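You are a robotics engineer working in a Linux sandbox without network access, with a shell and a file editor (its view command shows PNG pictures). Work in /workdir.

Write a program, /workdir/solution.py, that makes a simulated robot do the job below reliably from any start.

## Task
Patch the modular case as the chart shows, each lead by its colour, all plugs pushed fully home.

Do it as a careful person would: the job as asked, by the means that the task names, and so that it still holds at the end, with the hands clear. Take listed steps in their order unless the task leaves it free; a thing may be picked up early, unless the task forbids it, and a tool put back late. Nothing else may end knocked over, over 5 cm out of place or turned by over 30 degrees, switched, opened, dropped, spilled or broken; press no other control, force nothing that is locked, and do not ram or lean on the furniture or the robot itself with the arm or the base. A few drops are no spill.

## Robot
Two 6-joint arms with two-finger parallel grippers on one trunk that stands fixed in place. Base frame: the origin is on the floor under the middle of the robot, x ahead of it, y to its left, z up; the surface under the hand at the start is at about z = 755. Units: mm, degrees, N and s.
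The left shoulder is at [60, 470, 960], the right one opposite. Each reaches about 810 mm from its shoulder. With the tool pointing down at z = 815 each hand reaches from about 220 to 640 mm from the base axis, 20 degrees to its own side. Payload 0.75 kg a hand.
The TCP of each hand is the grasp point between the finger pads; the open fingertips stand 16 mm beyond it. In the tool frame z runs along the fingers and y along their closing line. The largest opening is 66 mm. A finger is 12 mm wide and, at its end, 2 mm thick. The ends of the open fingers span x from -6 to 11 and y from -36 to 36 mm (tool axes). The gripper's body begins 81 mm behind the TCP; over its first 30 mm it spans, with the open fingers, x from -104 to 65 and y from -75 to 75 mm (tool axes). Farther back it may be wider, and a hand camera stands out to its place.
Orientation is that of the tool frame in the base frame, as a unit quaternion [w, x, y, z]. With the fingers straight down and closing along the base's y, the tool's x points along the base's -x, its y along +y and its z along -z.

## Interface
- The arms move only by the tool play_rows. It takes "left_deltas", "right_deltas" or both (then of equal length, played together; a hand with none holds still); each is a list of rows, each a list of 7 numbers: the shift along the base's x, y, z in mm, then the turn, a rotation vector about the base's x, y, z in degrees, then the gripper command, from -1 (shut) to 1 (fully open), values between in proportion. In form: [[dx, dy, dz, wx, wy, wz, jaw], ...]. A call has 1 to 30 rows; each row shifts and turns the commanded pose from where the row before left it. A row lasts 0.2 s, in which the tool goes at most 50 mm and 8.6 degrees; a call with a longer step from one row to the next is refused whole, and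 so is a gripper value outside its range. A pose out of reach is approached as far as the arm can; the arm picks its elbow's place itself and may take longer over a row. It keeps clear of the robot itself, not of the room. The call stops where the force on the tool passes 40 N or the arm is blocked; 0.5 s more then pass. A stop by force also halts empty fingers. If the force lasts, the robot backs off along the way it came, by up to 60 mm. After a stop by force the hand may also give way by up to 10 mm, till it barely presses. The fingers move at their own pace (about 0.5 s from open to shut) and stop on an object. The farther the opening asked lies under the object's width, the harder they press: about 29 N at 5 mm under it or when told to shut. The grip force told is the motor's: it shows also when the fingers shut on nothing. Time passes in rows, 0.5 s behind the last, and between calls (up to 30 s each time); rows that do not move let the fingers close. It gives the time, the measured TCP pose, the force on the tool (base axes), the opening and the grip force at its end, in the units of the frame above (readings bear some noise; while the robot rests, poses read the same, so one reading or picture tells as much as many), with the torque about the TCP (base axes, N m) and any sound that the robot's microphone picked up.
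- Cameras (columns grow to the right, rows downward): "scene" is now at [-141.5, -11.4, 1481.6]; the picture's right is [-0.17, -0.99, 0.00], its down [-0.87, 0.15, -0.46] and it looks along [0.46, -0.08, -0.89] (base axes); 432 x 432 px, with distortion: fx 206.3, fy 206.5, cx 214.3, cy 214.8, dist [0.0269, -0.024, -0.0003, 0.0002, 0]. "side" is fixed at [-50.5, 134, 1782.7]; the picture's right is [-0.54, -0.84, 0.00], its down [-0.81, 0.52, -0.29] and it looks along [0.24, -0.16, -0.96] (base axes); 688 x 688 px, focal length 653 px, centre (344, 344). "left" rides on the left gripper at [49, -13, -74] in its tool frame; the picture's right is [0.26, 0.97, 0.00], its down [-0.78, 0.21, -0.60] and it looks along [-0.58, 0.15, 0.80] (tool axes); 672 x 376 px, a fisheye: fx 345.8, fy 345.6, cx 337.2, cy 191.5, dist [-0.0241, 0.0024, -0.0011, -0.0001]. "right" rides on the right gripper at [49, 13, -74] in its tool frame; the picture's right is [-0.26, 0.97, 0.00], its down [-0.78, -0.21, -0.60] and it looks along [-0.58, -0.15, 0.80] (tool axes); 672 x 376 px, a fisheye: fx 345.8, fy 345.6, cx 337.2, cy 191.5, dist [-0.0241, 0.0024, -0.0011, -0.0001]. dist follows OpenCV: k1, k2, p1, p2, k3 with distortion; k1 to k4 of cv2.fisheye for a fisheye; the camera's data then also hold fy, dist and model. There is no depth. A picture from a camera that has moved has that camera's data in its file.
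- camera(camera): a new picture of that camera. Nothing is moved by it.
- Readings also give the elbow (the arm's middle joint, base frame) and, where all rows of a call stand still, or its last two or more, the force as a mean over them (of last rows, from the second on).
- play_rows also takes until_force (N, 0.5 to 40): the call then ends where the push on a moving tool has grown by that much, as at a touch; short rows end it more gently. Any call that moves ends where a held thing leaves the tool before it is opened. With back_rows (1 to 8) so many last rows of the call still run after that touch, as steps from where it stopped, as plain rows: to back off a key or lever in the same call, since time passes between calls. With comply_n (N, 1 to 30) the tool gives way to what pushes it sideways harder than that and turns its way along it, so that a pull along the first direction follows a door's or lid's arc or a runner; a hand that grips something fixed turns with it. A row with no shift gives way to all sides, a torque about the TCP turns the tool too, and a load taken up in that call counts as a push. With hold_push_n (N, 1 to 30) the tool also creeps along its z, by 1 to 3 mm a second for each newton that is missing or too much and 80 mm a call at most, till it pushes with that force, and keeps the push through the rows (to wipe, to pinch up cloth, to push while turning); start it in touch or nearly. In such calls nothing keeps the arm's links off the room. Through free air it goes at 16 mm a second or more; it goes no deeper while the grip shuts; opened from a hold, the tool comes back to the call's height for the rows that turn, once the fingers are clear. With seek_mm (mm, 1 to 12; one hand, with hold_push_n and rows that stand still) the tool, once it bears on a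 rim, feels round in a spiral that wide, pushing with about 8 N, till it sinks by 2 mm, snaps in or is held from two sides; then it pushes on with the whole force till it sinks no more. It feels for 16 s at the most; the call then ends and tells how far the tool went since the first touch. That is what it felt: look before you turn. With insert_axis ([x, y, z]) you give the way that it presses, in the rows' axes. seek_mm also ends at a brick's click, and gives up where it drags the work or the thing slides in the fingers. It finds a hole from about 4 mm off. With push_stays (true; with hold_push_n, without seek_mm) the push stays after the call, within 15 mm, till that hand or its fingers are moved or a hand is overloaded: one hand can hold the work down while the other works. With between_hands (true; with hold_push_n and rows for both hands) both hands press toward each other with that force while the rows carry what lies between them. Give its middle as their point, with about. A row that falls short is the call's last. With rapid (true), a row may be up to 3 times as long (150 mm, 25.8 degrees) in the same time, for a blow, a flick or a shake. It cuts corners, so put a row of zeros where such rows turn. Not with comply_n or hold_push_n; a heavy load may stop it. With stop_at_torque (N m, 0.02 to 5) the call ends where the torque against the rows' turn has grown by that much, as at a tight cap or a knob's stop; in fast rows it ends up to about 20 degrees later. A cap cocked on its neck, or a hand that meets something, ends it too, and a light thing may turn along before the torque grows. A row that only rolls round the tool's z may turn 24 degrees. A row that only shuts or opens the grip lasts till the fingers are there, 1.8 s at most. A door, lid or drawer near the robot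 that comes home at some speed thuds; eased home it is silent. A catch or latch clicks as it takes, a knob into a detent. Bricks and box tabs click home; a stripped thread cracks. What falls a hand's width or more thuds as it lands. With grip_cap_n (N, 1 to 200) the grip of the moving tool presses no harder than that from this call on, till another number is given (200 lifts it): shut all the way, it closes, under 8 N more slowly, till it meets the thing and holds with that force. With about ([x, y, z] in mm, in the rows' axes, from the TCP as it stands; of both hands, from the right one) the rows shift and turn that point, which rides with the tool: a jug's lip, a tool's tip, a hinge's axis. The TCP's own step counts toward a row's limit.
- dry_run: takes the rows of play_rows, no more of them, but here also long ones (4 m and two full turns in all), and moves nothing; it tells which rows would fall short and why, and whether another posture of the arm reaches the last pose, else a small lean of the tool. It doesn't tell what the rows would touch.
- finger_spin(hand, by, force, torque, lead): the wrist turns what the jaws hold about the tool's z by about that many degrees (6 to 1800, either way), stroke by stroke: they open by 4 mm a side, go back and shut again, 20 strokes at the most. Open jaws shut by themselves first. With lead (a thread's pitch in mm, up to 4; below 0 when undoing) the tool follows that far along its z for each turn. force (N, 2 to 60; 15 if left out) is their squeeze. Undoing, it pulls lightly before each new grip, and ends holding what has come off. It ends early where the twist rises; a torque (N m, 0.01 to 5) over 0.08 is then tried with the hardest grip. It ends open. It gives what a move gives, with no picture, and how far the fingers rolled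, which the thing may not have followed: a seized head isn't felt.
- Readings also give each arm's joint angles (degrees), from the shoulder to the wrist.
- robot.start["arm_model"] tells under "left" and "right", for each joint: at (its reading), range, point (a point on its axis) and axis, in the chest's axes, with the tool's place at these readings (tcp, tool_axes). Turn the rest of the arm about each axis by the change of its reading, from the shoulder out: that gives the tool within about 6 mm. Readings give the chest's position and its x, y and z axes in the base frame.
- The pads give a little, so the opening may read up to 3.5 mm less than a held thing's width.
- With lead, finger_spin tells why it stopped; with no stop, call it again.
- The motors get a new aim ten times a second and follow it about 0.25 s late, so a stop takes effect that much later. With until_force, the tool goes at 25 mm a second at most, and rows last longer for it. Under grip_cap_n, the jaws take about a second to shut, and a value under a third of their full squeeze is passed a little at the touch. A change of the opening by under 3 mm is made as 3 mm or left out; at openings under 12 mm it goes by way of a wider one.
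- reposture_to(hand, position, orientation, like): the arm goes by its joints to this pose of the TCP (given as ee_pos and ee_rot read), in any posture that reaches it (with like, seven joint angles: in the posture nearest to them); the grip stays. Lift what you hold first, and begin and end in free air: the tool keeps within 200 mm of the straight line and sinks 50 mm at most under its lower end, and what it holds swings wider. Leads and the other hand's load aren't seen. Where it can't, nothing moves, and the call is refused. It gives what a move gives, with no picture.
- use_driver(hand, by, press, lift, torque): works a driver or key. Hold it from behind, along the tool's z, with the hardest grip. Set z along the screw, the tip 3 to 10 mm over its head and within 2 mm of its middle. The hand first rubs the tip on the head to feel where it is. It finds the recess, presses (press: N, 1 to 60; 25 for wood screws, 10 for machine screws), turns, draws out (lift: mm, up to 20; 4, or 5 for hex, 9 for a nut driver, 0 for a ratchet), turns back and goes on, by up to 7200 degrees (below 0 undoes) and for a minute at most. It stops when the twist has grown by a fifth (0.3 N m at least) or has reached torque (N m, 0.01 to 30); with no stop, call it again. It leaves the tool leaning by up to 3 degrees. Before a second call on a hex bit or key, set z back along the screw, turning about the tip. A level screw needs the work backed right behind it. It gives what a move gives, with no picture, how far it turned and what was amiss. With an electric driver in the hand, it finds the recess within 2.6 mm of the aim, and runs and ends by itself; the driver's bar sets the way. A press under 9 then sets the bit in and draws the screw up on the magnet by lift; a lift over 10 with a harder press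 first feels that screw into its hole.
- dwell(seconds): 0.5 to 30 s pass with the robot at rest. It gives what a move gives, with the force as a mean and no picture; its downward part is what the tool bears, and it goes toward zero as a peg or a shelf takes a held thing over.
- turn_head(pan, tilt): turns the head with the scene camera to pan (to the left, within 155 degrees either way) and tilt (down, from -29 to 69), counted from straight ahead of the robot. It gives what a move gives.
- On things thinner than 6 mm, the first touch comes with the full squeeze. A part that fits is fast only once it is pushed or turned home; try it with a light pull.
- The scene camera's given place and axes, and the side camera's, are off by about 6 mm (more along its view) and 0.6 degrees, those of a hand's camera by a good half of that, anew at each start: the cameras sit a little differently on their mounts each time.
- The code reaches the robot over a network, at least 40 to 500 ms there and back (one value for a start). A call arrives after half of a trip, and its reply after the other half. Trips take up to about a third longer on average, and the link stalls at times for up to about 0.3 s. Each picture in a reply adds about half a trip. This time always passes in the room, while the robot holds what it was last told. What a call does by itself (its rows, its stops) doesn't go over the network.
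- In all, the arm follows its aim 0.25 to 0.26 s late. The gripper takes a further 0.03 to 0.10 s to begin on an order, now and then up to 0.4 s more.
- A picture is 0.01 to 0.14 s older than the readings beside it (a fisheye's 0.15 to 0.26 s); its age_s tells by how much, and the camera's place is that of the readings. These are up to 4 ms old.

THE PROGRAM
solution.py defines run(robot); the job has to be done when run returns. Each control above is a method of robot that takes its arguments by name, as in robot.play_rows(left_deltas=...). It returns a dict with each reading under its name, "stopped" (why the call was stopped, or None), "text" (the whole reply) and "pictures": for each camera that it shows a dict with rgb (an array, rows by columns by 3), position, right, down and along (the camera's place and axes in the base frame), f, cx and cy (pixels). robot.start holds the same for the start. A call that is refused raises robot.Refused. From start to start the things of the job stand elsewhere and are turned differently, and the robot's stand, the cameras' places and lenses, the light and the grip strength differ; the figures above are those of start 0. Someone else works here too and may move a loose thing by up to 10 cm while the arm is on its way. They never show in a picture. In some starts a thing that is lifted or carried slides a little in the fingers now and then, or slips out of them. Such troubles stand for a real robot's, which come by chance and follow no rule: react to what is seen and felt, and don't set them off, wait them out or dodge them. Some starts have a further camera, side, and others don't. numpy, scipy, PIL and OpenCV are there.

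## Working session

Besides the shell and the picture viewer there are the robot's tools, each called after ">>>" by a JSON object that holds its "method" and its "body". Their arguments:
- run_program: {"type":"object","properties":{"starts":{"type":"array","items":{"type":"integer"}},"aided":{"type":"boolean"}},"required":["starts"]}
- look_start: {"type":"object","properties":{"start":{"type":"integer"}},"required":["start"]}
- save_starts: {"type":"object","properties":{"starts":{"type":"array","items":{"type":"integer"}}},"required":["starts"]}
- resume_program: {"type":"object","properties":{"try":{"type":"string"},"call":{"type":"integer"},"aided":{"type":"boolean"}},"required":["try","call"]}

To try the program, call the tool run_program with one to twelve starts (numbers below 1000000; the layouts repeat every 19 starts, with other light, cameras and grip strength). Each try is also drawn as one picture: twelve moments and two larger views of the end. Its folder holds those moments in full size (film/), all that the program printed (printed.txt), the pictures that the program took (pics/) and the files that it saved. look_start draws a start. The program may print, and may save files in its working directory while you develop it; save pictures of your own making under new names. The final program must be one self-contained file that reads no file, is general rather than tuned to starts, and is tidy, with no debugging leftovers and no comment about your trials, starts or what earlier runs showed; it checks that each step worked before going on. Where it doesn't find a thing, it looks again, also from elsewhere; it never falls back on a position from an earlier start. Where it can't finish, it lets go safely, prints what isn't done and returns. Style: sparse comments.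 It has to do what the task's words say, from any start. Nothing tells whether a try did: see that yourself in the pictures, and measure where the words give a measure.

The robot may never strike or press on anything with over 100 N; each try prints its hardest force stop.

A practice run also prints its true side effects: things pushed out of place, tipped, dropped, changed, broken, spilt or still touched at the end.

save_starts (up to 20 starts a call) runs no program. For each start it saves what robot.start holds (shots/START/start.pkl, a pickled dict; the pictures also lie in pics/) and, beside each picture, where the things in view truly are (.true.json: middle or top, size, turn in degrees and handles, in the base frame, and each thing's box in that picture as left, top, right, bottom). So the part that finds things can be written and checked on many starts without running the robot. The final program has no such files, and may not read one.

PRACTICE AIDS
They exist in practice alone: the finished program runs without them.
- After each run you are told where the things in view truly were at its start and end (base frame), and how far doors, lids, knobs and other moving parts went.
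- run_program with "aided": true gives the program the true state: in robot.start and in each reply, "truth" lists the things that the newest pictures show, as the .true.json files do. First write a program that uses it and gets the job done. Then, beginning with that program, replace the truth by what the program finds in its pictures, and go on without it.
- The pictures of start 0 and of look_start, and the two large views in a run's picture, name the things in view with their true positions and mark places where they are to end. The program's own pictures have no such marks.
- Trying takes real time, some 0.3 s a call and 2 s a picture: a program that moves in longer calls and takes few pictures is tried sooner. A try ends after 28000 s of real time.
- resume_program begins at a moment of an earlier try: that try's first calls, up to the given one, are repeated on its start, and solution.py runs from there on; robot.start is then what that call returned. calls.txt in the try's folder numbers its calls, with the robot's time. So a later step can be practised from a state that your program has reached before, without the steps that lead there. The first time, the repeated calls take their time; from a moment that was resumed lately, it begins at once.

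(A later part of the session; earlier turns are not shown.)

```bash
cd /workdir && sed -n 1,420p src/g_job.py
```

```text
PICK_TILT = -25.0
SLANTS = (25.0, 33.0, 41.0)  # of a plug in the fingers; the more, the farther the arm reaches with it
HANG_HEIGHT, CARRY_HEIGHT = 1165.0, 70.0
HOME_DEPTH, PARKED_DEPTH = 30.0, 16.0
GOOD_GRIP = held_guess(SLANTS[0])
ON_SHOULDER = held_guess(SLANTS[0], 9.8, 31.1)  # a plug with the fingertips on the top of its body
PAD = np.array([0.0, 0.0, 12.0])
HOLDING_WIDTH = 10.5
# Looks at the panel, as the left arm takes them: azimuth, tilt, offset from the middle, height.
VANTAGES = ((0, -5, 0, 220), (0, -20, 80, 190), (0, 15, 60, 190), (-70, 28, 30, 160), (-80, 0, 0, 170),
            (-80, -20, 60, 180), (-45, -10, 60, 190), (45, -25, 80, 170), (90, -25, 90, 170))


def gripping(R, point):
    return pose(R, point - R @ PAD)


def watching(R, point, height):
    """The tool's pose with its camera so high over a point, which it sees past the fingertips."""
    sight = R @ unit([-0.42, 0, 0.9])
    return pose(R, point + sight * height / sight[2] - R @ [49, 0, -74])


def over(mouth, height, plug, azimuth):
    """The tool's pose with its plug upright and the tip so high over a jack."""
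    R = facing(azimuth, slant_of(plug))
    R = turn(np.degrees(np.cross(R @ plug.axis, -UP))) @ R
    return pose(R, mouth + UP * height - R @ plug.tip)


def behind(mouth, azimuth, distance):
    """The tool's pose so far back from where it holds a seated plug."""
    T = over(mouth, -HOME_DEPTH, GOOD_GRIP, azimuth)
    return shifted(T, -T[:3, 2] * distance)


def patching_order(marked):
    """Hands that come from the front tip loops backward: none should then lie over a jack that is still to be plugged."""
    def covered(order):
        return sum(row * (min(c for _, c in marked[first]) <= col <= max(c for _, c in marked[first]))
                   for first, later in itertools.combinations(order, 2) for row, col in marked[later])
    return min(itertools.permutations(marked), key=covered)


class Job:
    def __init__(self, robot):
        self.rig = Rig(robot)
        self.arms = self.rig.arms
        self.marked, self.loose, self.held, self.sights = {}, {}, {}, {}
        self.pressed, self.home, self.case_checked = set(), set(), False
        self.panel = self.site = self.calibration = self.colour = None

    # Getting to know the place

    def withdraw(self, *arms):
        self.rig.move({arm: pose(facing(-arm.sign * 40, 10), [230, arm.sign * 330, 1050]) for arm in arms})

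    def find_case(self):
        for head in (None, (0, 60), (25, 55), (-25, 55), (0, 45)):
            if head:
                self.rig.act("turn_head", pan=head[0], tilt=head[1])
            view = self.rig.picture("scene")
            score, T = find_case(view, DESK_HEIGHT + CASE_HEIGHT)
            self.note("far", score)
            if score > 0.62:
                return Panel(T, view)
        raise Setback("the case was not found")

    def panel_vantage(self, arm, azimuth, tilt, y, height):
        """A pose close to the one described that the arm reaches and from which it sees enough jacks."""
        jacks, hidden = apply(self.panel.T, list(JACKS.values())), finger_mask(arm.lens)
        for lean, aside in itertools.product((0, 12, 24), range(y, y + 120, 20)):
            R = turn([-arm.sign * lean, 0, 0]) @ facing(arm.sign * azimuth, tilt)
            T = watching(R, self.site.at(5, arm.sign * aside, 0), height)
            T[2, 3] = max(T[2, 3], self.panel.T[2, 3] + 80)
            pixels = arm.lens.project(jacks, T @ arm.mount)
            seen = arm.lens.inside(pixels, 15) & (arm.lens.sample(pixels[None], hidden)[0] == 0)
            if seen.sum() >= 8 and self.site.merit(arm, T, FULL_OPENING) > 6:
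                return T
        return None

    def calibrate(self, arm, views):
        """Shows the panel to the arm's camera from many postures; gives how many views were of use."""
        used, unused = 0, []
        for vantage in VANTAGES:
            T = self.panel_vantage(arm, *vantage)
            if T is None:
                continue
            self.rig.move({arm: T})
            views.append(self.rig.look(arm))
            if self.panel.register(views[-1]) and self.calibration.add(views[-1]):
                used += 1
            else:
                unused.append(views[-1])
        for view in views:
            self.calibration.predict(view)
        self.panel.learn([view for view in views if self.panel.register(view)][:9])
        for view in unused if used else ():
            self.calibration.predict(view)
            used += (self.panel.register(view) or self.panel.locate(view, 8) >= 10) and self.calibration.add(view)
        for view in views:
            self.calibration.predict(view)
        arm.cast = self.panel.cast([view for view in views if view.arm is arm])
        self.note("calibrated", arm.side, used, len(unused), len(views), arm.bias)
        return used

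    def study_chart(self, views):
        """Reads the chart, looking at it again from nearer until it agrees with itself and with the leads at hand."""
        for tilt in (30, 40, None):
            for view in views:
                self.calibration.predict(view)
            self.site.chart, marked = read_chart(views, self.panel.T)
            self.marked = {colour: keys for colour, keys in marked.items() if len(keys) == 2}
            at_hand = {colour for colour, plugs in self.loose.items() if len(plugs) >= 2}
            self.note("chart", marked, at_hand)
            if tilt is None or self.marked == marked and at_hand <= marked.keys():
                return
            for arm in self.arms:
                T = pose(facing(-arm.sign * 25, tilt), self.site.at(-30, arm.sign * (3 * tilt - 30), 120))
                if self.site.merit(arm, T, FULL_OPENING) > 0:
                    self.rig.move({arm: T})
                    views.append(self.rig.look(arm))
                    self.withdraw(arm)

    def prepare(self):
        self.withdraw(*self.arms)
        self.panel = self.find_case()
        self.site, self.calibration = Site(self.panel), Calibration(self.panel, self.arms)
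        views, self.loose = [], {}
        for arm in sorted(self.arms, key=lambda arm: norm(arm.chain.shoulder - self.panel.T[:3, 3])):
            if self.calibrate(arm, views) < 4:
                raise Setback("the panel was not seen well enough")
            self.survey(arm, PALETTE, *next(self.lookouts(arm)))
            self.withdraw(arm)
        self.study_chart(views)
        if not self.marked:
            raise Setback("the chart could not be read")

    def follow_case(self, view):
        """Finds the panel in a view, wherever it is, and takes note if the case has moved."""
        view.T, view.slack = view.expected, (15.0, 4.0)
        if not (self.panel.locate(view) or self.panel.register(view)):
            return False
        self.calibration.predict(known := copy.copy(view))
        self.note("case", gap(view.T, known.T))
        if self.calibration.add(view):
            return True
        self.calibration.loosen(known.T @ inv(view.T) @ self.panel.T)
        return bool(self.panel.locate(known)) and self.calibration.add(known)

    def check_case(self):
        """Makes sure of where the case is, by a free hand's camera if there is one."""
        free = [arm for arm in self.arms if arm not in self.held]
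        for _ in range(2):
            for arm in free:
                arm.opening, found = FULL_OPENING, False
                for azimuth, tilt, y in ((-30, 10, 40), (-60, 0, 60), (0, -5, 80)):
                    T = self.panel_vantage(arm, azimuth, tilt, y + 70 * len(self.held), 260)
                    if not found and T is not None:
                        self.rig.move({arm: T})
                        found = self.follow_case(self.rig.look(arm))
                self.withdraw(arm)
                if found:
                    return True
            if not free:
                self.meet(azimuth=45)
                if any(self.follow_case(self.rig.look(arm)) for arm in self.arms):
                    return True
            self.calibration.loosen(self.find_case().T)
        return False

    # Picking a plug up

    def lookouts(self, arm):
        """Poses from which an arm looks for leads, with the place that each shows; the likeliest comes first."""
        site, s = self.site, arm.sign
        yield pose(facing(s * 90, PICK_TILT), site.at(50, s * 310, 125)), site.at(45, s * 280, 0)
        spots = [site.at(x, s * y, 0) for x, y in ((-20, 370), (130, 370), (150, 250), (-40, 220), (0, 70))]
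        for spot in spots + [np.array([120.0, s * y, 0]) for y in (60, 220)]:
            spot[2] = site.level_at(spot)
            poses = [watching(facing(s * azimuth, -15), spot, 230) for azimuth in (-70, 0, 90)]
            T = max(poses, key=lambda T: site.merit(arm, T, FULL_OPENING))
            if site.merit(arm, T, FULL_OPENING) > 0:
                yield T, spot

    def survey(self, arm, colours, T, spot, leeway=0.0):
        """Notes the plugs that lie around a place."""
        arm.opening = FULL_OPENING
        self.rig.move({arm: T})
        view = self.rig.look(arm)
        levels = {self.site.level_at(spot + [x, y, 0]) for x in (-90, 0, 90) for y in (-60, 0, 60)}
        for colour, level in itertools.product(colours, levels):
            found = lying_plugs(view, colour, level, spot, 200, leeway)
            self.loose.setdefault(colour, []).extend(p for p in found if self.site.level_at(p.centre) == level)

    def pick_pose(self, plug, lean=0.0):
        R = turn(plug.axis * plug.axis[1] * lean) @ facing(bearing(plug.axis) + 180, PICK_TILT)
        return gripping(R, plug.centre - 2 * plug.axis)

    def picks(self, colour):
        """The ends of the likeliest lead of a colour that can be taken, each with an arm; the easiest comes first."""
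        plugs = self.loose.get(colour, [])
        best = max(plugs, key=lambda p: p.score - norm(p.centre - self.panel.T[:3, 3]) / 2000, default=None)
        ends = [p for p in plugs if norm(p.centre - best.centre) < 300 and p.score > best.score - 0.1]
        options = [(self.site.merit(arm, self.pick_pose(p), 28) + p.score, arm, p) for p in ends for arm in self.arms]
        return [option[1:] for option in sorted(options, key=lambda option: -option[0]) if option[0] > 1]

    def search(self, colour):
        for count in (1, None):
            for arm in self.arms:
                for lookout in itertools.islice(self.lookouts(arm), count):
                    if not self.picks(colour):
                        self.loose[colour] = []
                        self.survey(arm, [colour], *lookout, leeway=0.15)
                self.withdraw(arm)
                if self.picks(colour):
                    return
        raise Setback("the lead was not found where a hand can take it")

    def hover(self, colour):
        """Brings a hand over an end of the lead; gives the arm, the plug and the lean that clears the robot's body."""
        if not self.picks(colour):
            self.search(colour)
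        options = self.picks(colour)
        del self.loose[colour]
        for arm, plug in options:
            arm.opening = 28
            self.rig.move({arm: shifted(self.pick_pose(plug, 8), UP * 130)})
            for lean, allowed in itertools.chain(((lean, 0) for lean in (0, 8, 16, 24)), [(0, 5)]):
                if self.rig.shortfall(arm, shifted(self.pick_pose(plug, lean), UP * (allowed - 5))) <= allowed:
                    return arm, plug, lean
            self.withdraw(arm)
        raise Setback("the lead lies too close to the robot")

    def fetch(self, colour):
        rig, (arm, plug, lean) = self.rig, self.hover(colour)
        level = self.site.level_at(plug.centre)
        for height, reach in ((60, 25), (22, 15)):
            rig.settle(arm, shifted(self.pick_pose(plug, lean), UP * height), within=4)
            found = lying_plugs(rig.look(arm), colour, level, plug.centre, reach, SHADE)
            found = [p for p in found if angle(p.axis, plug.axis) < 40]
            if not found:
                raise Setback("the plug is no longer where it was seen")
            plug = found[0]
        self.note("lying", arm, colour, plug, lean)
        for height in (9, 4, 1.5, 0):
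            rig.move({arm: shifted(self.pick_pose(plug, lean), UP * height)}, speed=8)
        self.grip(arm, plug)
        rig.move({arm: shifted(self.pick_pose(plug, lean), UP * 45)}, speed=15)
        self.measure(arm)

    def grip(self, arm, plug):
        self.rig.jaws(arm, 0)
        if arm.width < HOLDING_WIDTH:
            raise Setback("the fingers missed the plug")
        self.held[arm], self.sights[arm] = plug.moved(inv(arm.T)), []

    def release(self, arm):
        self.held.pop(arm, None)
        self.rig.jaws(arm, 26)

    def measure(self, arm, place=3.0, degrees=6.0, doubt=0.05):
        """Finds how the plug sits in the fingers, by earlier pictures too unless it has clearly slid; gives the view."""
        view = self.rig.look(arm)
        sight = held_sight(view)
        plug = held_plug([sight], self.held[arm], place, degrees)
        if plug.score < 0.55:
            guesses = (held_guess(20), held_guess(50), held_guess(25, 5, 22))
            plug = best_of([plug] + [held_plug([sight], guess, 6, 12) for guess in guesses])
        sights, alone = self.sights[arm][-3:] + [sight], plug
        if len(sights) > 1:
            joint = held_plug(sights, self.held[arm], 1.5, 3)
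            plug, sights = (joint, sights) if sight.rate(joint) > plug.score - doubt else (plug, [sight])
        self.note("held", arm, plug, alone, len(sights), sight.rate(plug))
        self.held[arm], self.sights[arm] = plug, sights
        if arm.width < HOLDING_WIDTH or plug.score < 0.33:
            raise Setback("the plug is not seen in the fingers")
        return view

    def pivot(self, arm):
        """Swings the plug toward the fingers' direction by leaning its pin on the case's cheek."""
        rig, out, slant, extra = self.rig, self.panel.T[:3, 1] * arm.sign, self.slant_for(arm), 4.0
        for _ in range(3):
            plug = self.held[arm]
            start = slant_of(plug)
            if start < slant + 7:
                return
            hinge = plug.centre + plug.axis * ((PAD - plug.centre) @ plug.axis)
            length = norm(plug.tip - hinge) - PIN_RADIUS
            ball = self.site.at(45, arm.sign * (PANEL_Y + PIN_RADIUS), -24)

            def leaning(share, back):
                tilt = min(start - slant, 15) * (1 - share)
                swing = np.radians(start + (slant - start) * share - tilt)
                R = facing(bearing(out), tilt)
                return pose(R, ball + (length * np.sin(swing) + back) * out + length * np.cos(swing) * UP - R @ hinge)

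            if (arm.T[:3, 3] - ball) @ out < 40:
                rig.shift(arm, UP * max(ball[2] + 260 - arm.T[2, 3], 0), speed=15)
                rig.move({arm: shifted(leaning(0, 50), UP * 240)}, speed=20)
            rig.move({arm: shifted(leaning(0, 20), UP * 15)}, speed=20)
            rig.settle(arm, leaning(0, 5), within=2, speed=10)
            rig.follow({arm: [leaning(share, -extra) for share in np.linspace(0, 1, 10)]}, free=False)
            rig.shift(arm, out * 35 + UP * 15, speed=12)
            axis = held_guess(slant).axis
            self.held[arm], self.sights[arm] = Plug(hinge + axis * ((plug.centre - hinge) @ plug.axis), axis), []
            self.measure(arm, 4, 10)
            extra += np.clip(0.4 * (slant_of(self.held[arm]) - slant), 0, 4)

    def put_down(self, arm):
        """Lets a hand's end of the lead go without a fall: it then hangs from the other hand or lies on something."""
        rig, other = self.rig, self.rig.other(arm)
        if other in self.held:
            self.meet()
            rig.shift(other, UP * 170, speed=15)
        elif not self.placed():
            T = pose(facing(arm.sign * 90, PICK_TILT), self.site.at(20, arm.sign * 400, 300))
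            rig.move({arm: shifted(arm.T, UP * max(T[2, 3] - arm.T[2, 3], 0))}, speed=15)
            rig.move({arm: T}, speed=20)
            rig.move({arm: pose(T[:3, :3], self.site.at(60, arm.sign * 270, 50 - CASE_HEIGHT))}, speed=15)
        else:
            rig.shift(arm, UP * (self.site.level_at(arm.T[:3, 3]) + 70 - arm.T[2, 3]), speed=10)
        self.release(arm)
        self.leave(arm)

    # Taking the hanging end

    def station(self, holder):
        return np.array([min(135, self.panel.T[0, 3] - 175), holder.sign * 50, HANG_HEIGHT])

    def meet(self, azimuth=70):
        x = self.station(self.arms[0])[0] + 10
        self.rig.move({arm: pose(facing(-arm.sign * azimuth, 26), [x, arm.sign * 90, 960]) for arm in self.arms}, speed=15)

    def hang(self, holder):
        """Lifts the lead by its one end and lets the other end hang before the free hand."""
        rig, s, station = self.rig, holder.sign, self.station(holder)
        taker = rig.other(holder)
        taker.opening = FULL_OPENING
        goals = {taker: pose(facing(s * 80, 28), [station[0] - 10, -s * 130, 960])}
        if wrapped(bearing(-holder.T[:3, 0]) * s) > -5:
            spot = holder.T[:2, 3] + [-20, s * 60]
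            rig.move({holder: pose(facing(s * 90, 0), [*spot, max(900, holder.T[2, 3])])}, speed=20)
            rig.move({holder: pose(facing(s * 60, -10), [*spot, HANG_HEIGHT])}, speed=25, eased=True)
            rig.move(goals | {holder: pose(facing(-s * 20, 15), [station[0], s * 230, HANG_HEIGHT])}, eased=True)
            goals = {}
        else:
            rig.shift(holder, UP * (HANG_HEIGHT - holder.T[2, 3]), speed=15)
        rig.move({holder: pose(facing(-s * 80, slant_of(self.held[holder])), station)}, eased=True)
        if goals:
            rig.move(goals)

    def await_hanging(self, taker, centre):
        plug = None
        for _ in range(10):
            view = self.rig.look(taker)
            before, plug = plug, hanging_plug(view, self.colour, centre, 70)
            self.note("hanging", taker, self.colour, plug, plug.centre - centre)
            if before and min(plug.score, before.score) > FOUND:
                sway = plug.centre - before.centre
                if norm(np.cross(sway, unit(plug.centre - view.eye))) < 1.3 and norm(sway) < 9:
                    return plug
            self.rig.act("dwell", seconds=0.9)
        raise Setback("the hanging plug was not seen at rest")

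    def take_hanging(self, taker):
        rig, holder, colour = self.rig, self.rig.other(taker), self.colour
        centre = holder.T[:3, 3] - 55 * unit(holder.T[:3, 0] * [1, 1, 0]) - 255 * UP
        plug = self.await_hanging(taker, centre)
        azimuth = -taker.sign * 80
        side = -np.sign((plug.centre - centre) @ holder.T[:3, 1]) * np.sign(holder.T[:3, 1] @ turn(UP * azimuth)[:, 1])
        across, R = turn(UP * azimuth)[:, 1] * side, facing(azimuth, self.slant_for(taker) + 2, 9 * side)

        def grasp(back=0.0, aside=13.0):
            return shifted(gripping(R, plug.centre - 3 * plug.axis), unit(R[:, 2] * [1, 1, 0]) * (1.5 - back) - across * aside)

        def refit(sights, *spread):
            return fit_plug(sights, plug, hanging_spread(plug, sights[-1].view.eye, *spread), first=6000, size=200, seeds=3)

        sights = []
        for back, aside in ((70, 35), (45, -5)):
            rig.move({taker: grasp(back, aside)}, speed=15)
            sights.append(Sight(rig.look(taker), colour))
            plug = refit(sights, 4, 8, 3, 4)
            plug = best_of([plug, refit(sights[-1:], 3, 4, 2, 3)])
            self.note("near", taker, colour, plug)
        if plug.score < FOUND:
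            raise Setback("the hanging plug was lost from sight")
        rig.move({taker: grasp(25)}, speed=10)
        for _ in range(3):
            rig.settle(taker, grasp(), within=1.5, speed=6)
            plug = refit([Sight(rig.look(taker), colour)], 4, 4, 3, 3)
            miss = (grasp()[:3, 3] - taker.T[:3, 3]) @ R
            self.note("there", taker, colour, plug, plug.moved(inv(taker.T)).centre, miss)
            if plug.score < FOUND or norm(miss * [1, 0.3, 1]) < 3.5:
                break
        self.grip(taker, plug)
        self.meet()
        self.measure(taker, 4, 8)
        self.measure(holder)

    # Plugging in

    def approaches(self, arm, key, plug=None):
        """The ways for an arm to plug a jack, as merit and azimuth; the best comes first."""
        plug, mouth = plug or self.held.get(arm, GOOD_GRIP), self.panel.jack(key)
        cords = [bearing(self.panel.jack(end) - mouth) for end in self.placed() if end != key]

        def merit(azimuth):
            room = self.site.merit(arm, over(mouth, -HOME_DEPTH, plug, azimuth), 26, key)
            over_cord = any(abs(wrapped(cord - azimuth)) > 120 for cord in cords)
            return room - (abs(azimuth + arm.sign * 50) / 20 + 6 * over_cord) * np.clip(room / 10, 0, 1)
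        return sorted(((merit(azimuth), azimuth) for azimuth in -arm.sign * np.arange(10, 125, 10)), reverse=True)

    def ease(self, arm, key, plug=None):
        return self.approaches(arm, key, plug)[0][0]

    def berth(self, arm, key, grips):
```

```bash
cd /workdir && sed -n 420,750p src/g_job.py
```

```text
    def berth(self, arm, key, grips):
        """The jack to plug, and the grip for it: the one asked for, or else a free one nearby where the other arm takes over."""
        taken, other = self.site.seated.keys() | self.marked[self.colour], self.rig.other(arm)
        plans = sorted(itertools.product([key, *(JACKS.keys() - taken)], grips),
                       key=lambda plan: 32 * (plan[0] != key) + norm(JACKS[plan[0]] - JACKS[key]) + 4 * slant_of(plan[1]))
        for jack, grip in plans:
            if self.ease(arm, jack, grip) > 2 and (jack == key or self.ease(other, jack, GOOD_GRIP) > 2):
                return jack, grip
        raise Setback("no jack is within reach")

    def slant_for(self, arm):
        """The slant at which an arm is to hold its end of the lead, allowing for getting a little less."""
        key = min(self.marked[self.colour], key=lambda key: arm.sign * key[1])
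        return slant_of(self.berth(arm, key, [held_guess(slant - 4) for slant in SLANTS])[1]) + 4

    def azimuth_for(self, arm, key, pressing=True):
        """The best way to a jack; for pressing, one at which the robot lets the hand do so fully."""
        ways = self.approaches(arm, key)
        ways = [way for way in ways if way[0] > min(ways[0][0] - 1, 4)]
        for _, azimuth in ways if pressing else ():
            if not self.rig.shortfall(arm, over(self.panel.jack(key), -HOME_DEPTH - 3, ON_SHOULDER, azimuth), push=29):
                return azimuth
        return ways[0][1]

    def sight_jack(self, view, key):
        """Where a jack is by the readings of the arm that took the view; None if the panel isn't seen where it was."""
        view.slack = (1.5, 0.3)
        count = self.panel.locate(view, 5)
        self.note("panel", count, apply(view.expected @ inv(view.T), self.panel.jack(key)) - self.panel.jack(key))
        return apply(view.expected @ inv(view.T), self.panel.jack(key)) if count else None

    def push(self, arm, plug, mouth, azimuth, deepest, force, hardest):
        """Pushes a plug down its jack, harder where it sticks; True if it snapped home."""
        rig, rig.heard = self.rig, ""

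        def depth():
            return mouth[2] - apply(arm.T, plug.tip)[2]

        def aim_at(deep, push):
            done = rig.follow({arm: [over(mouth, -deep, plug, azimuth)] * 2}, free=False, push=push)
            self.note("push", round(deep), push, apply(arm.T, plug.tip) - mouth, arm.force, rig.heard)
            return done

        with contextlib.suppress(Setback):
            while force <= hardest and depth() < deepest and "snap" not in rig.heard:
                before = depth()
                if not aim_at(before + 3, force):
                    break
                force += 3 * (depth() - before < 2)
            if deepest >= PARKED_DEPTH:
                aim_at(depth(), 0)
        return "snap" in rig.heard

    def enter(self, arm, key, azimuth):
        """Brings the pin into a jack; gives where the jack is by the arm's readings."""
        rig = self.rig

        def lower(height, **options):
            rig.move({arm: over(mouth, height, self.held[arm], azimuth)}, **options)
            return apply(arm.T, self.held[arm].tip) - mouth

        view = self.measure(arm, 2, 4)
        mouth = self.sight_jack(view, key)
        seen = mouth is not None or self.follow_case(view)
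        mouth = self.panel.jack(key) if mouth is None else mouth
        for height in (30, 10):
            lower(height, speed=12)
            nearer = self.sight_jack(self.measure(arm, 2, 3, doubt=0.12), key)
            if nearer is not None:
                mouth, seen = nearer, True
        if not (seen or self.case_checked):
            raise Setback("the panel is not seen where it was")
        for height in (6, 3, 2, 1.5, 1, 1):
            if norm(lower(height)[:2]) < 0.6 and height < 4:
                break
        if lower(-6, speed=3, free=False)[2] < -1.5:
            self.push(arm, self.held[arm], mouth, azimuth, 11, 2, 5)
        self.measure(arm, 2, 3, doubt=0.12)
        miss = apply(arm.T, self.held[arm].tip) - mouth
        self.note("entered", miss)
        if miss[2] > -7 or norm(miss[:2]) > 4:
            raise Setback("the pin did not go into its jack")
        return mouth

    def insert(self, arm, key):
        """Puts the held plug into a jack, and presses it home if it belongs there and this arm can."""
        rig, jack, other = self.rig, self.panel.jack(key), self.rig.other(arm)
        home = key in self.marked[self.colour] and self.ease(arm, key, GOOD_GRIP) > 2
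        azimuth, tip = self.azimuth_for(arm, key, home), apply(arm.T, self.held[arm].tip) - jack
        self.note("insert", arm.side, key, azimuth, self.ease(arm, key), home)
        height = CARRY_HEIGHT if norm(tip[:2]) > 65 else np.clip(tip[2], 30, CARRY_HEIGHT)
        if tip[2] < height - 15 and other not in self.held:
            rig.shift(arm, UP * (height - tip[2]), speed=15)
        goals = {arm: over(jack, height, self.held[arm], azimuth)}
        if other in self.held:
            goals[other] = pose(facing(-other.sign * 65, 26), [self.panel.T[0, 3] - 125, jack[1] + other.sign * 150, 915])
        rig.move(goals, speed=20)
        mouth = self.enter(arm, key, azimuth)
        plug, self.site.seated[key] = self.held.pop(arm), self.colour
        snapped = self.push(arm, plug, mouth, azimuth, *((HOME_DEPTH + 5, 5, 11) if home else (PARKED_DEPTH, 2, 5)))
        self.release(arm)
        if home:
            rig.move({arm: behind(mouth, azimuth, 50)}, speed=10)
            self.press_home(arm, key, azimuth, snapped)
        else:
            rig.shift(arm, -arm.T[:3, 2] * 40, speed=10)
        self.leave(arm)

    def leave(self, arm):
        self.rig.shift(arm, -arm.T[:3, 2] * 130, speed=20)
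        self.withdraw(arm)

    # Plugs that stand in jacks

    def visit(self, arm, key):
        """Brings the open fingers from the front to just behind the plug in a jack; gives the azimuth."""
        azimuth, arm.opening = self.azimuth_for(arm, key), 26
        T = behind(self.panel.jack(key), azimuth, 50)
        front = -unit(T[:3, 2] * [1, 1, 0]) * 60
        self.rig.move({arm: shifted(T, front + UP * 140)})
        self.rig.move({arm: shifted(T, front + UP * 25)}, speed=20)
        self.rig.move({arm: T}, speed=12)
        return azimuth

    def inspect(self, arm, key, depth):
        """Where a jack is by the arm's readings, and how deep its plug is seen to sit (None: not seen)."""
        view, jack, colour = self.rig.look(arm), self.panel.jack(key), self.site.seated[key]
        mouth = self.sight_jack(view, key)
        plug = standing_plug(view, colour, jack, depth)
        self.note("standing", arm, colour, plug, plug.tip - jack)
        if mouth is None:
            if plug.score < FOUND and not self.case_checked:
                raise Setback("the panel is not seen where it was")
            mouth = np.r_[plug.centre[:2], jack[2]] if plug.score > FOUND else jack
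        return mouth, (jack[2] - plug.tip[2] if plug.score > FOUND else None)

    def forget(self, key):
        self.site.seated.pop(key, None)
        self.pressed.discard(key)
        self.home.discard(key)

    def press_home(self, arm, key, azimuth, felt=False):
        """Presses on the plug's shoulder, with the fingers shut round its neck, until it is felt and seen to be home."""
        rig = self.rig
        for attempt in range(3):
            if felt:
                self.pressed.add(key)
            mouth, depth = self.inspect(arm, key, 26)
            if felt if depth is None else key in self.pressed and depth > HOME_DEPTH - 2:
                self.home.add(key)
                return
            if attempt == 2:
                raise Setback("the plug did not go home")
            T = over(mouth, 3 - (depth or PARKED_DEPTH + 4), ON_SHOULDER, azimuth)
            rig.move({arm: shifted(T, UP * 5)}, speed=8)
            rig.settle(arm, T, speed=8, tries=2)
            rig.jaws(arm, 0)
            self.note("neck", arm.width, gap(arm.T, T))
            if arm.width < 0.5:
                self.forget(key)
                raise Setback("the plug is not in its jack")
            self.push(arm, ON_SHOULDER, mouth, azimuth, HOME_DEPTH + 8, 8, 29)
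            felt = True
            self.release(arm)
            rig.move({arm: behind(mouth, azimuth, 50)}, speed=10)

    def unplug(self, arm, key):
        rig, azimuth = self.rig, self.visit(arm, key)
        expected = HOME_DEPTH if key in self.pressed else PARKED_DEPTH
        mouth, depth = self.inspect(arm, key, expected)
        T = over(mouth, -(depth or expected), GOOD_GRIP, azimuth)
        for back in (10, 3, 0):
            rig.move({arm: shifted(T, -T[:3, 2] * back)}, speed=8)
        if depth is None:
            self.forget(key)
        self.grip(arm, GOOD_GRIP.moved(T))
        self.forget(key)
        for lift in (8, 16, 26):
            rig.move({arm: shifted(T, UP * lift)}, speed=5, free=False)
        rig.move({arm: shifted(T, UP * (expected + 30))}, speed=10)
        self.measure(arm)

    def review(self):
        """Looks along the panel from the front; a plug that is not seen to be home no longer counts as such."""
        seen = {}
        for arm, columns in zip(self.arms, ((0.5, 2), (6.5, 5, 3.5))):
            arm.opening = FULL_OPENING
            for column in columns:
                spot = self.site.at(-30, 140 - 40 * column, 0)
                poses = [behind(spot, -arm.sign * azimuth, 110) for azimuth in (20, 35, 50, 70)]
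                T = next((T for T in poses if self.site.merit(arm, T, FULL_OPENING) > 4), None)
                if T is None:
                    continue
                self.rig.move({arm: T})
                view = self.rig.look(arm)
                self.sight_jack(view, (0, 0))
                for key in self.home:
                    if abs(key[1] - column) < 2.6:
                        plug = standing_plug(view, self.site.seated[key], self.panel.jack(key), 27)
                        seen[key] = best_of([plug, seen.get(key, plug)])
            self.leave(arm)
        self.note("review", {key: (round(p.score, 2), round(self.panel.T[2, 3] - p.tip[2], 1)) for key, p in sorted(seen.items())})
        self.home = {key for key, plug in seen.items() if plug.score > FOUND and self.site.local(plug.tip)[2] < 3 - HOME_DEPTH}

    # One lead

    def placed(self):
        return [key for key, colour in self.site.seated.items() if colour == self.colour]

    def handiest(self, keys):
        """The arm that best reaches these jacks, with the lead's loop ahead of it rather than under it."""
        middle = np.mean([JACKS[key][1] for key in self.marked[self.colour]])
        return max(self.arms, key=lambda arm: min(*(self.ease(arm, key, GOOD_GRIP) for key in keys), 6)
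                   + np.sign(arm.sign * (JACKS[keys[0]][1] - middle)))

    def ill_held(self, arm):
        plug = self.held[arm]
        return plug.score < 0.4 or not 8 < slant_of(plug) < 50 or not 4 < plug.centre[2] < 23

    def advance(self, keys):
        """Takes the next step for the lead in hand, by where its two ends are."""
        placed = self.placed()
        parked = [key for key in placed if key not in keys]
        todo = sorted((key for key in keys if key not in placed), key=lambda key: key[1])
        holders = [arm for arm in self.arms if arm in self.held]
        loose = 2 - len(holders) - len(placed)
        if loose == 2:
            self.fetch(self.colour)
        elif loose == 1 and holders:
            self.pivot(holders[0])
            self.hang(holders[0])
            self.take_hanging(self.rig.other(holders[0]))
        elif loose == 1:
            self.unplug(self.handiest(placed), placed[0])
        elif len(holders) == 2 and any(map(self.ill_held, holders)):
            self.put_down(max(holders, key=self.ill_held))
            raise Setback("a plug sat badly in the fingers")
        elif holders:
            if len(holders) < len(todo):
                todo = [max(todo, key=lambda key: (self.ease(holders[0], key) > 2, norm(JACKS[key] - JACKS[parked[0]])))]
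            arm, key = min(zip(holders, todo), key=lambda plan: self.ease(*plan))
            self.insert(arm, self.berth(arm, key, [self.held[arm]])[0])
        elif parked:
            self.unplug(self.handiest(parked[:1] + todo[:1]), parked[0])
        else:
            key = next(key for key in keys if key not in self.home)
            arm = self.handiest([key])
            self.press_home(arm, key, self.visit(arm, key))
            self.leave(arm)

    def recover(self):
        """Gets the hands into free air, and finds out what they still hold and where the case is."""
        rig = self.rig
        for arm in self.arms:
            if arm.load.any():
                rig.move({arm: arm.T}, free=False)
            if arm not in self.held or arm.width < HOLDING_WIDTH:
                self.release(arm)
            rise = self.panel.T[2, 3] + CARRY_HEIGHT + 55 - arm.T[2, 3]
            if rise > 10:
                rig.shift(arm, UP * rise, speed=10)
        for arm in self.arms:
            if arm not in self.held:
                self.withdraw(arm)
        self.case_checked = self.check_case()
        for arm in list(self.held):
            try:
                self.measure(arm, 4, 8)
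            except Setback:
                self.put_down(arm)

    def patch(self, colour):
        self.colour, keys, setbacks, shaken = colour, self.marked[colour], 0, False
        for _ in range(40):
            if self.home.issuperset(keys) or setbacks > 7:
                break
            self.note("state", colour, keys)
            try:
                if shaken:
                    self.recover()
                self.advance(keys)
                shaken = self.case_checked = False
            except Setback as setback:
                print(f"{colour} lead: {setback}")
                setbacks, shaken = setbacks + 1, True
        if shaken or self.held:
            self.let_go()
        self.note("done", colour)

    def let_go(self):
        for arm in self.arms:
            with contextlib.suppress(Setback):
                if arm in self.held:
                    self.put_down(arm)
                else:
                    self.release(arm)
                    self.leave(arm)
        self.held.clear()

    def undone(self):
        return [colour for colour in patching_order(self.marked) if not self.home.issuperset(self.marked[colour])]

    def patch_all(self):
        for colour in self.undone():
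            self.patch(colour)

    def attempt(self, step, tries=1):
        for _ in range(tries):
            try:
                step()
                return True
            except (Setback, ArithmeticError, LookupError, ValueError) as trouble:
                print(f"{step.__name__}: {trouble}")
                self.let_go()
        return False

    def work(self):
        if not self.attempt(self.prepare, tries=3):
            return "Not done: the case or its chart could not be made out; nothing is patched."
        for step in (self.patch_all, self.review, self.patch_all):
            self.attempt(step)
        if self.undone():
            return f"Not done: the {', '.join(self.undone())} lead is not seen to be home."
        return f"Patched and seen to be home: {', '.join(self.marked)}."
```

```bash
cd /workdir && cat src/a_base.py src/c_arm.py
```

```text
import contextlib
import copy
import itertools
import re

import cv2
import numpy as np
from scipy.spatial.transform import Rotation

SIDES = ("left", "right")
UP = np.array([0.0, 0.0, 1.0])
RANDOM = np.random.default_rng(0)


class Setback(Exception):
    """A step did not work; the state of the job says how to go on."""


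def unit(v):
    v = np.asarray(v, float)
    return v / np.maximum(np.linalg.norm(v, axis=-1, keepdims=True), 1e-12)


def norm(v):
    return float(np.linalg.norm(v))


def turn(degrees):
    return Rotation.from_rotvec(np.radians(degrees)).as_matrix()


def turn_of(R):
    return np.degrees(Rotation.from_matrix(R).as_rotvec())


def angle(a, b):
    return float(np.degrees(np.arccos(np.clip(unit(a) @ unit(b), -1, 1))))


def pose(R, p):
    T = np.eye(4)
    u, _, v = np.linalg.svd(R)
    T[:3, :3], T[:3, 3] = u @ v, p
    return T


def inv(T):
    return pose(T[:3, :3].T, -T[:3, :3].T @ T[:3, 3])


def apply(T, points):
    return np.asarray(points, float) @ T[:3, :3].T + T[:3, 3]


def nudged(T, step):
    """T shifted by step[:3] and turned about its own origin by step[3:]."""
    return pose(turn(step[3:]) @ T[:3, :3], T[:3, 3] + step[:3])


def shifted(T, by):
    return pose(T[:3, :3], T[:3, 3] + by)


def gap(T, origin):
    return np.r_[T[:3, 3] - origin[:3, 3], turn_of(T[:3, :3] @ origin[:3, :3].T)]


def slopes(function, x, step=0.01):
    value = function(x)
    return value, np.stack([(function(x + d) - value) / step for d in np.eye(len(x)) * step], 1)


def search(rate, levers, first, size, seeds=1, rounds=9):
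    """Cross-entropy search for the z (unit normal prior) with the best rate(z, tolerance in mm)."""
    count = len(levers)
    z = RANDOM.standard_normal((first, count))
    z = z[np.argsort(0.003 * (z ** 2).sum(1) - rate(z, norm(levers) / 2))]
    results = []
    while len(results) < seeds and len(z):
        mean, root = z[0], np.eye(count) * 0.6
        z = z[np.linalg.norm(z - mean, axis=1) > 1.2]
        for k in range(1, rounds + 1):
            tries = mean + RANDOM.standard_normal((size, count)) @ root.T
            tolerance = norm(root * levers[:, None]) * min(0.4, 1 - k / rounds)
            best = tries[np.argsort(0.003 * (tries ** 2).sum(1) - rate(tries, tolerance))[:size // 10]]
            root = np.linalg.cholesky((best - mean).T @ (best - mean) / len(best) + 0.08 * root @ root.T)
            mean = best.mean(0)
        results.append((float(rate(mean[None], 0)[0]), mean))
    return max(results, key=lambda result: result[0])


class View:
    """A picture with its lens and its pose T (x right, y down, z ahead)."""

    def __init__(self, shot):
        self.rgb = np.ascontiguousarray(shot["rgb"][..., :3])
        self.T = pose(np.array([shot["right"], shot["down"], shot["along"]]).T, shot["position"])
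        self.expected, self.slack, self.spread = self.T, (15.0, 4.0), None
        self.f = np.array([shot["f"], shot.get("fy", shot["f"])])
        self.c = np.array([shot["cx"], shot["cy"]])
        self.fisheye = shot.get("model") == "fisheye"
        k = list(shot.get("dist", [0] * 5))
        self.k = k[:4] if self.fisheye else [k[0], k[1], k[4], 0]

    @property
    def eye(self):
        return self.T[:3, 3]

    def _stretch(self, t):
        t2, k = t * t, self.k
        return 1 + t2 * (k[0] + t2 * (k[1] + t2 * (k[2] + t2 * k[3])))

    def project(self, points, T=None):
        T = self.T if T is None else T
        X = (points - T[:3, 3]) @ T[:3, :3]
        r = np.maximum(np.hypot(X[..., 0], X[..., 1]), 1e-9)
        t = np.minimum(np.arctan2(r, X[..., 2]), 1.5 if self.fisheye else 1.05)
        t = t if self.fisheye else np.tan(t)
        return X[..., :2] * (t * self._stretch(t) / r)[..., None] * self.f + self.c

    def rays(self, pixels):
        m = (np.asarray(pixels, float) - self.c) / self.f
        t = d = np.maximum(np.linalg.norm(m, axis=-1, keepdims=True), 1e-9)
        for _ in range(6):
            t = d / self._stretch(t)
        t = t if self.fisheye else np.arctan(t)
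        return np.concatenate([m * np.sin(t) / d, np.cos(t)], -1) @ self.T[:3, :3].T

    def inside(self, pixels, margin=2):
        size = np.array(self.rgb.shape[1::-1])
        return np.all((pixels >= margin) & (pixels <= size - 1 - margin), -1)

    def sample(self, pixels, image=None):
        image = self.rgb if image is None else image
        uv = np.asarray(pixels, np.float32)
        flat = uv.reshape(-1, uv.shape[-2], 2)
        out = cv2.remap(image, flat, None, cv2.INTER_LINEAR, borderMode=cv2.BORDER_REPLICATE)
        return out.reshape(uv.shape[:-1] + image.shape[2:])


class Sheet:
    """A raster on the plane z = 0 of a frame: rows run along -x, columns along -y."""

    def __init__(self, T, x_range, y_range, step):
        self.T, self.step = T, step
        self.corner = np.array([x_range[1], y_range[1]], float)
        self.shape = (int((x_range[1] - x_range[0]) / step) + 1, int((y_range[1] - y_range[0]) / step) + 1)

    def world(self, cells):
        xy = self.corner - np.asarray(cells, float) * self.step
        return apply(self.T, np.concatenate([xy, np.zeros_like(xy[..., :1])], -1))

    def cell(self, xy):
        return (self.corner - np.asarray(xy, float)[..., :2]) / self.step

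    def render(self, view, image=None):
        """The view laid onto the sheet, and where the view covers it."""
        rows, cols = (np.arange(n // 4 + 2) * 4 + 1.5 - 4 for n in np.add(self.shape, 4))
        uv = view.project(self.world(np.stack(np.meshgrid(rows, cols, indexing="ij"), -1)))
        uv = cv2.resize(uv.astype(np.float32), None, fx=4, fy=4)[4:4 + self.shape[0], 4:4 + self.shape[1]]
        return view.sample(uv, image), view.inside(uv)


def peaks(score, floor, apart, most):
    """Sub-pixel local maxima of a score map as (row, column, value), best first."""
    top = (score >= cv2.dilate(score, np.ones((apart, apart), np.uint8))) & (score > floor)
    top[[0, -1]] = top[:, [0, -1]] = False
    r, c = np.nonzero(top)
    order = np.argsort(-score[r, c])[:most]
    r, c = r[order], c[order]
    s = score[r, c]
    dr = (score[r + 1, c] - score[r - 1, c]) / (2 * (2 * s - score[r + 1, c] - score[r - 1, c]) + 1e-9)
    dc = (score[r, c + 1] - score[r, c - 1]) / (2 * (2 * s - score[r, c + 1] - score[r, c - 1]) + 1e-9)
    return np.stack([r + dr, c + dc, s], 1)


def fit_view(view, points, pixels):
    """Sets the view's pose and its covariance so that the points fall on the pixels; gives the misses."""
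    x, prior = np.zeros(6), np.diag(np.repeat(view.slack, 3) ** -2.0)
    for noise in (6.0, 4.0, 2.0, 1.0, 0.6, 0.6):
        miss, J = slopes(lambda x: (view.project(points, nudged(view.expected, x)) - pixels).ravel(), x)
        weighted = J.T / (noise ** 2 + 0.2 * miss ** 2)
        view.spread = np.linalg.inv(weighted @ J + prior)
        x -= view.spread @ (weighted @ miss + prior @ x)
    view.T = nudged(view.expected, x)
    return np.linalg.norm(view.project(points) - pixels, axis=1)


JOINTS = [0, 1, 3, 4, 5, 6]
DOWN = np.diag([-1.0, 1.0, -1.0])
FULL_OPENING = 66.0
STICTION = np.array([0.15, 1.05, 0.32, 0.12, 0.18, 0.15])  # degrees
STIFFNESS = np.array([27.0, 46.0, 69.0, 12.0, 33.0, 6.0])  # N mm / square degree


def facing(azimuth, tilt=0.0, lean=0.0):
    """Tool axes with the fingers tilted toward an azimuth and the camera trailing."""
    return turn([0, 0, azimuth]) @ turn([lean, 0, 0]) @ turn([0, -tilt, 0]) @ DOWN


def bearing(v):
    return float(np.degrees(np.arctan2(v[1], v[0])))


def wrapped(degrees):
    return (degrees + 180) % 360 - 180


class Chain:
    def __init__(self, start, side):
        model = start["arm_model"][side]
        chest = pose(np.array(start["chest axes"]).T, start["chest position"])
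        self.rest = np.array(model["at"])[JOINTS]
        self.limits = np.array(model["range"])[JOINTS]
        self.points = apply(chest, np.array(model["point"])[JOINTS])
        self.axes = unit(np.array(model["axis"])[JOINTS] @ chest[:3, :3].T)
        self.tool = chest @ pose(np.array(model["tool_axes"]).T, model["tcp"])
        self.shoulder = self.points[1]

    def forward(self, q, jacobian=False):
        R, t, points, axes = np.eye(3), np.zeros(3), [], []
        for r, point, axis in zip(turn(self.axes * (q - self.rest)[:, None]), self.points, self.axes):
            points.append(R @ point + t)
            axes.append(R @ axis)
            t = t + R @ (point - r @ point)
            R = R @ r
        T = np.eye(4)
        T[:3, :3], T[:3, 3] = R @ self.tool[:3, :3], R @ self.tool[:3, 3] + t
        if not jacobian:
            return T
        axes = np.array(axes)
        return T, np.vstack([np.radians(np.cross(axes, T[:3, 3] - points).T), axes.T])

    def inverse(self, T, q):
        q, weight = np.array(q, float), np.repeat([1.0, 3.0], 3)
        for _ in range(30):
            now, J = self.forward(q, True)
            error, J = gap(T, now) * weight, J * weight[:, None]
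            if np.abs(error).max() < 0.02:
                break
            step = np.linalg.solve(J.T @ J + 0.02 * np.eye(6), J.T @ error)
            q += step * min(1, 25 / np.abs(step).max())
        return q

    def stretch(self, T):
        """Distance from the shoulder to the wrist when the tool is at T."""
        return norm(apply(T, [0, 0, -200]) - self.shoulder)

    def posture(self, T):
        """Joint angles for T with the elbow up and the wrist bent down; None if there are none."""
        if self.stretch(T) > 594:
            return None
        spin = self.axes[0, 2]
        out = bearing(apply(T, [0, 0, -200]) - self.shoulder)
        roll = wrapped(out - bearing(T[:3, 1]) + 90)
        q = np.array([spin * out, 5, 110, 0, 70, spin * roll])
        q = wrapped(self.inverse(T, q))
        if q[4] < 0:
            q = wrapped(self.inverse(T, q * [1, 1, 1, 1, -1, 1] + [0, 0, 0, 180, 0, 180]))
        within = np.all(q > self.limits[:, 0] + 4) and np.all(q < self.limits[:, 1] - 4)
        return q if within and np.abs(gap(T, self.forward(q))).max() < 0.5 else None


class Arm:
    """q: joint readings; bias: what the cameras showed them to be off by; aim: the commanded angles."""

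    load = np.zeros(6)

    def __init__(self, start, side):
        self.side, self.sign = side, 1 if side == "left" else -1
        self.chain = Chain(start, side)
        self.bias = np.zeros(6)
        self.opening = FULL_OPENING
        self.read(start)
        self.aim = self.q.copy()
        self.heading = np.zeros(6)
        self.lens = View(start["pictures"][side])
        self.lens.arm, self.lens.width = self, FULL_OPENING
        self.mount = inv(self.reading) @ self.lens.T

    def read(self, reply):
        w, x, y, z = reply[self.side + "_ee_rot"]
        self.reading = pose(Rotation.from_quat([x, y, z, w]).as_matrix(), reply[self.side + "_ee_pos"])
        self.q = self.chain.inverse(self.reading, np.array(reply[self.side + "_joint angles"])[JOINTS])
        self.force = np.array(reply[self.side + "_ft_force"])
        self.width = reply[self.side + "_gripper_width"]

    @property
    def T(self):
        return self.chain.forward(self.q + self.bias)

    def route(self, goal):
        """The poses on the way to the goal, by fraction: a straight line, turning the way the joints allow."""
        start, q = self.T, self.q + self.bias
        whole = gap(goal, start)
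        end = self.chain.posture(goal) if norm(whole[3:]) > 60 else None
        if end is None:
            return lambda s: nudged(start, whole * s)
        return lambda s: pose(self.chain.forward(q + (end - q) * s)[:3, :3], start[:3, 3] + whole[:3] * s)

    def aims(self, poses, push=0.0):
        """Commands that lead through the poses, with each joint led ahead by its stiction and its share of a push down."""
        at, aim, aims = self.q, self.aim - self.load, []
        q = self.q + self.bias
        for T in poses:
            q = self.chain.inverse(T, q)
            step = q - self.bias - at
            moves = np.abs(step) > 0.04
            self.heading = np.where(moves, np.sign(step), self.heading)
            at = at + step * moves
            aim = np.where(moves, at + STICTION * self.heading, aim)
            aims.append(aim)
        before, self.load = self.load, -push * self.chain.forward(q, True)[1][2] / STIFFNESS
        return list(aims + np.linspace(before, self.load, len(aims) + 1)[1:])

    def rows(self, aims):
        poses = [self.chain.forward(q) for q in [self.aim] + aims]
        return [np.r_[gap(b, a), self.opening / 33 - 1] for a, b in zip(poses, poses[1:])]


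class Rig:
    def __init__(self, robot):
        self.robot = robot
        self.left, self.right = (Arm(robot.start, side) for side in SIDES)
        self.arms = (self.left, self.right)
        self.reply = robot.start
        self.resting, self.heard = False, ""

    def other(self, arm):
        return self.right if arm is self.left else self.left

    def ask(self, control, **arguments):
        try:
            return getattr(self.robot, control)(**arguments)
        except self.robot.Refused as refusal:
            raise Setback(f"the robot refused: {refusal}") from refusal

    def act(self, control, **arguments):
        self.reply, self.resting = self.ask(control, **arguments), control == "dwell"
        for arm in self.arms:
            arm.read(self.reply)

    def play(self, aims):
        """Plays joint commands; False if the robot fell short."""
        rows = {arm: np.array(arm.rows(aims[arm])) for arm in aims}
        size = np.max([np.maximum(np.linalg.norm(r[:, :3], axis=1) / 49, np.linalg.norm(r[:, 3:6], axis=1) / 8.5)
                       for r in rows.values()], 0)
        parts = np.maximum(np.ceil(size), 1).astype(int)
        for arm, r in rows.items():
            r[:, :6] /= parts[:, None]
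            rows[arm] = np.repeat(r, parts, 0).tolist()
        for first in range(0, parts.sum(), 30):
            self.act("play_rows", **{arm.side + "_deltas": r[first:first + 30] for arm, r in rows.items()})
            self.heard += "".join(line for line in self.reply["text"].splitlines() if line.startswith("heard"))
            stopped = self.reply["stopped"]
            if stopped or "out of reach" in self.reply["text"]:
                for arm in aims:
                    if stopped or not arm.load.any():
                        arm.aim, arm.load = arm.q.copy(), np.zeros(6)
                if stopped:
                    raise Setback(f"the robot {stopped.split(';')[0]}")
                return False
        for arm in aims:
            arm.aim = aims[arm][-1]
        return True

    def follow(self, paths, free=True, push=0.0):
        """Leads hands through poses; in free air, what they then miss by is taken as the offset of the commands."""
        before = {arm: arm.q for arm in paths}
        done = self.play({arm: arm.aims(poses, push) for arm, poses in paths.items()})
        for arm in paths if done and free else ():
            way = np.abs(arm.q - before[arm])
            due = np.where(way > 0.4, arm.q + STICTION * arm.heading, np.clip(arm.aim, arm.q - STICTION, arm.q + STICTION))
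            arm.aim = arm.aim + (due - arm.aim) * np.interp(way.max(), [1, 4], [0.6, 1])
        return done

    def move(self, goals, speed=30.0, spin=7.0, eased=False, **options):
        """Moves hands to poses at so many mm and degrees a row."""
        routes = {arm: arm.route(goal) for arm, goal in goals.items()}
        rows = 1.0
        for route in routes.values():
            steps = np.array([gap(route(s + 0.125), route(s)) for s in np.arange(0, 1, 0.125)])
            rows = max(rows, 8 * np.linalg.norm(steps[:, :3], axis=1).max() / speed,
                       8 * np.linalg.norm(steps[:, 3:], axis=1).max() / spin)
        share = np.linspace(0, 1, int(np.ceil(rows * (1.5 if eased else 1))) + 1)[1:]
        if eased:
            share = (1 - np.cos(np.pi * share)) / 2
        return self.follow({arm: [route(s) for s in share] for arm, route in routes.items()}, **options)

    def shift(self, arm, by, **options):
        return self.move({arm: shifted(arm.T, by)}, **options)

    def settle(self, arm, goal, within=1.0, tries=3, **options):
        """Moves, and corrects until the readings are at the goal."""
        for _ in range(tries):
            if not self.move({arm: goal}, **options):
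                return False
            if norm(gap(goal, arm.T)[:3]) < within:
                break
        return True

    def shortfall(self, arm, T, push=0.0):
        """By how many mm the robot would stop short of a nearby pose, to keep clear of itself."""
        row = arm.rows(copy.copy(arm).aims([T], push))[0].tolist()
        text = self.ask("dry_run", **{arm.side + "_deltas": [row]})["text"]
        return max(map(float, re.findall(r"short by ([\d.]+)", text)), default=0.0)

    def jaws(self, arm, opening):
        arm.opening = opening
        self.play({arm: [arm.aim] * 3})

    def picture(self, camera):
        if not self.resting:
            self.act("dwell", seconds=0.5)
        return View(self.ask("camera", camera=camera)["pictures"][camera])

    def look(self, arm):
        view = self.picture(arm.side)
        view.T = view.expected = arm.T @ arm.mount
        view.arm, view.q, view.width = arm, arm.q, arm.width
        return view


class Calibration:
    """A Kalman filter for the case's frame, the arms' joint offsets and their cameras' mounts."""

    CASE = [10, 10, 3, 0.05, 0.05, 1.5]
    ARM = [1, 0.7, 0.8, 2.5, 1.7, 3, 2.5, 2.5, 2.5, 0.3, 0.3, 0.3]
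    NOISE = np.diag(np.repeat([0.4, 0.1], 3) ** 2)

    def __init__(self, panel, arms):
        self.panel, self.arms = panel, arms
        self.case, self.mounts = panel.T, [arm.mount for arm in arms]
        self.x = np.zeros(30)
        self.P = np.diag(np.r_[self.CASE, self.ARM, self.ARM] ** 2)

    def _camera(self, view, x):
        i = self.arms.index(view.arm)
        own = x[6 + 12 * i:18 + 12 * i]
        return view.arm.chain.forward(view.q + own[:6]) @ nudged(self.mounts[i], own[6:])

    def predict(self, view):
        view.T = view.expected = self._camera(view, self.x)

    def loosen(self, T):
        """Forgets where on the desk the case was; it is now about at T."""
        self.case = self.panel.T = nudged(self.panel.T, gap(T, self.panel.T) * [1, 1, 0, 0, 0, 1])
        self.x[:6] = 0
        self.P[:6], self.P[:, :6] = 0, 0
        self.P[:6, :6] = np.diag(np.square([40, 40, 0.5, 0.05, 0.05, 8]))

    def add(self, view):
        """Takes in a view that the panel has corrected; False if it contradicts the earlier ones."""
        seen, x = inv(self.panel.T) @ view.T, self.x
        for _ in range(3):
            miss, H = slopes(lambda x: gap(self._camera(view, x), nudged(self.case, x[:6]) @ seen), x)
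            surprise = H @ (x - self.x) - miss
            weight = np.linalg.inv(H @ self.P @ H.T + view.spread + self.NOISE)
            gain = self.P @ H.T @ weight
            x = self.x + gain @ surprise
        if surprise @ weight @ surprise > 60:
            return False
        self.x, self.P = x, self.P - gain @ H @ self.P
        self.panel.T = nudged(self.case, x[:6])
        for arm, mount, own in zip(self.arms, self.mounts, x[6:].reshape(2, 12)):
            arm.bias, arm.mount = own[:6], nudged(mount, own[6:])
        return True
```

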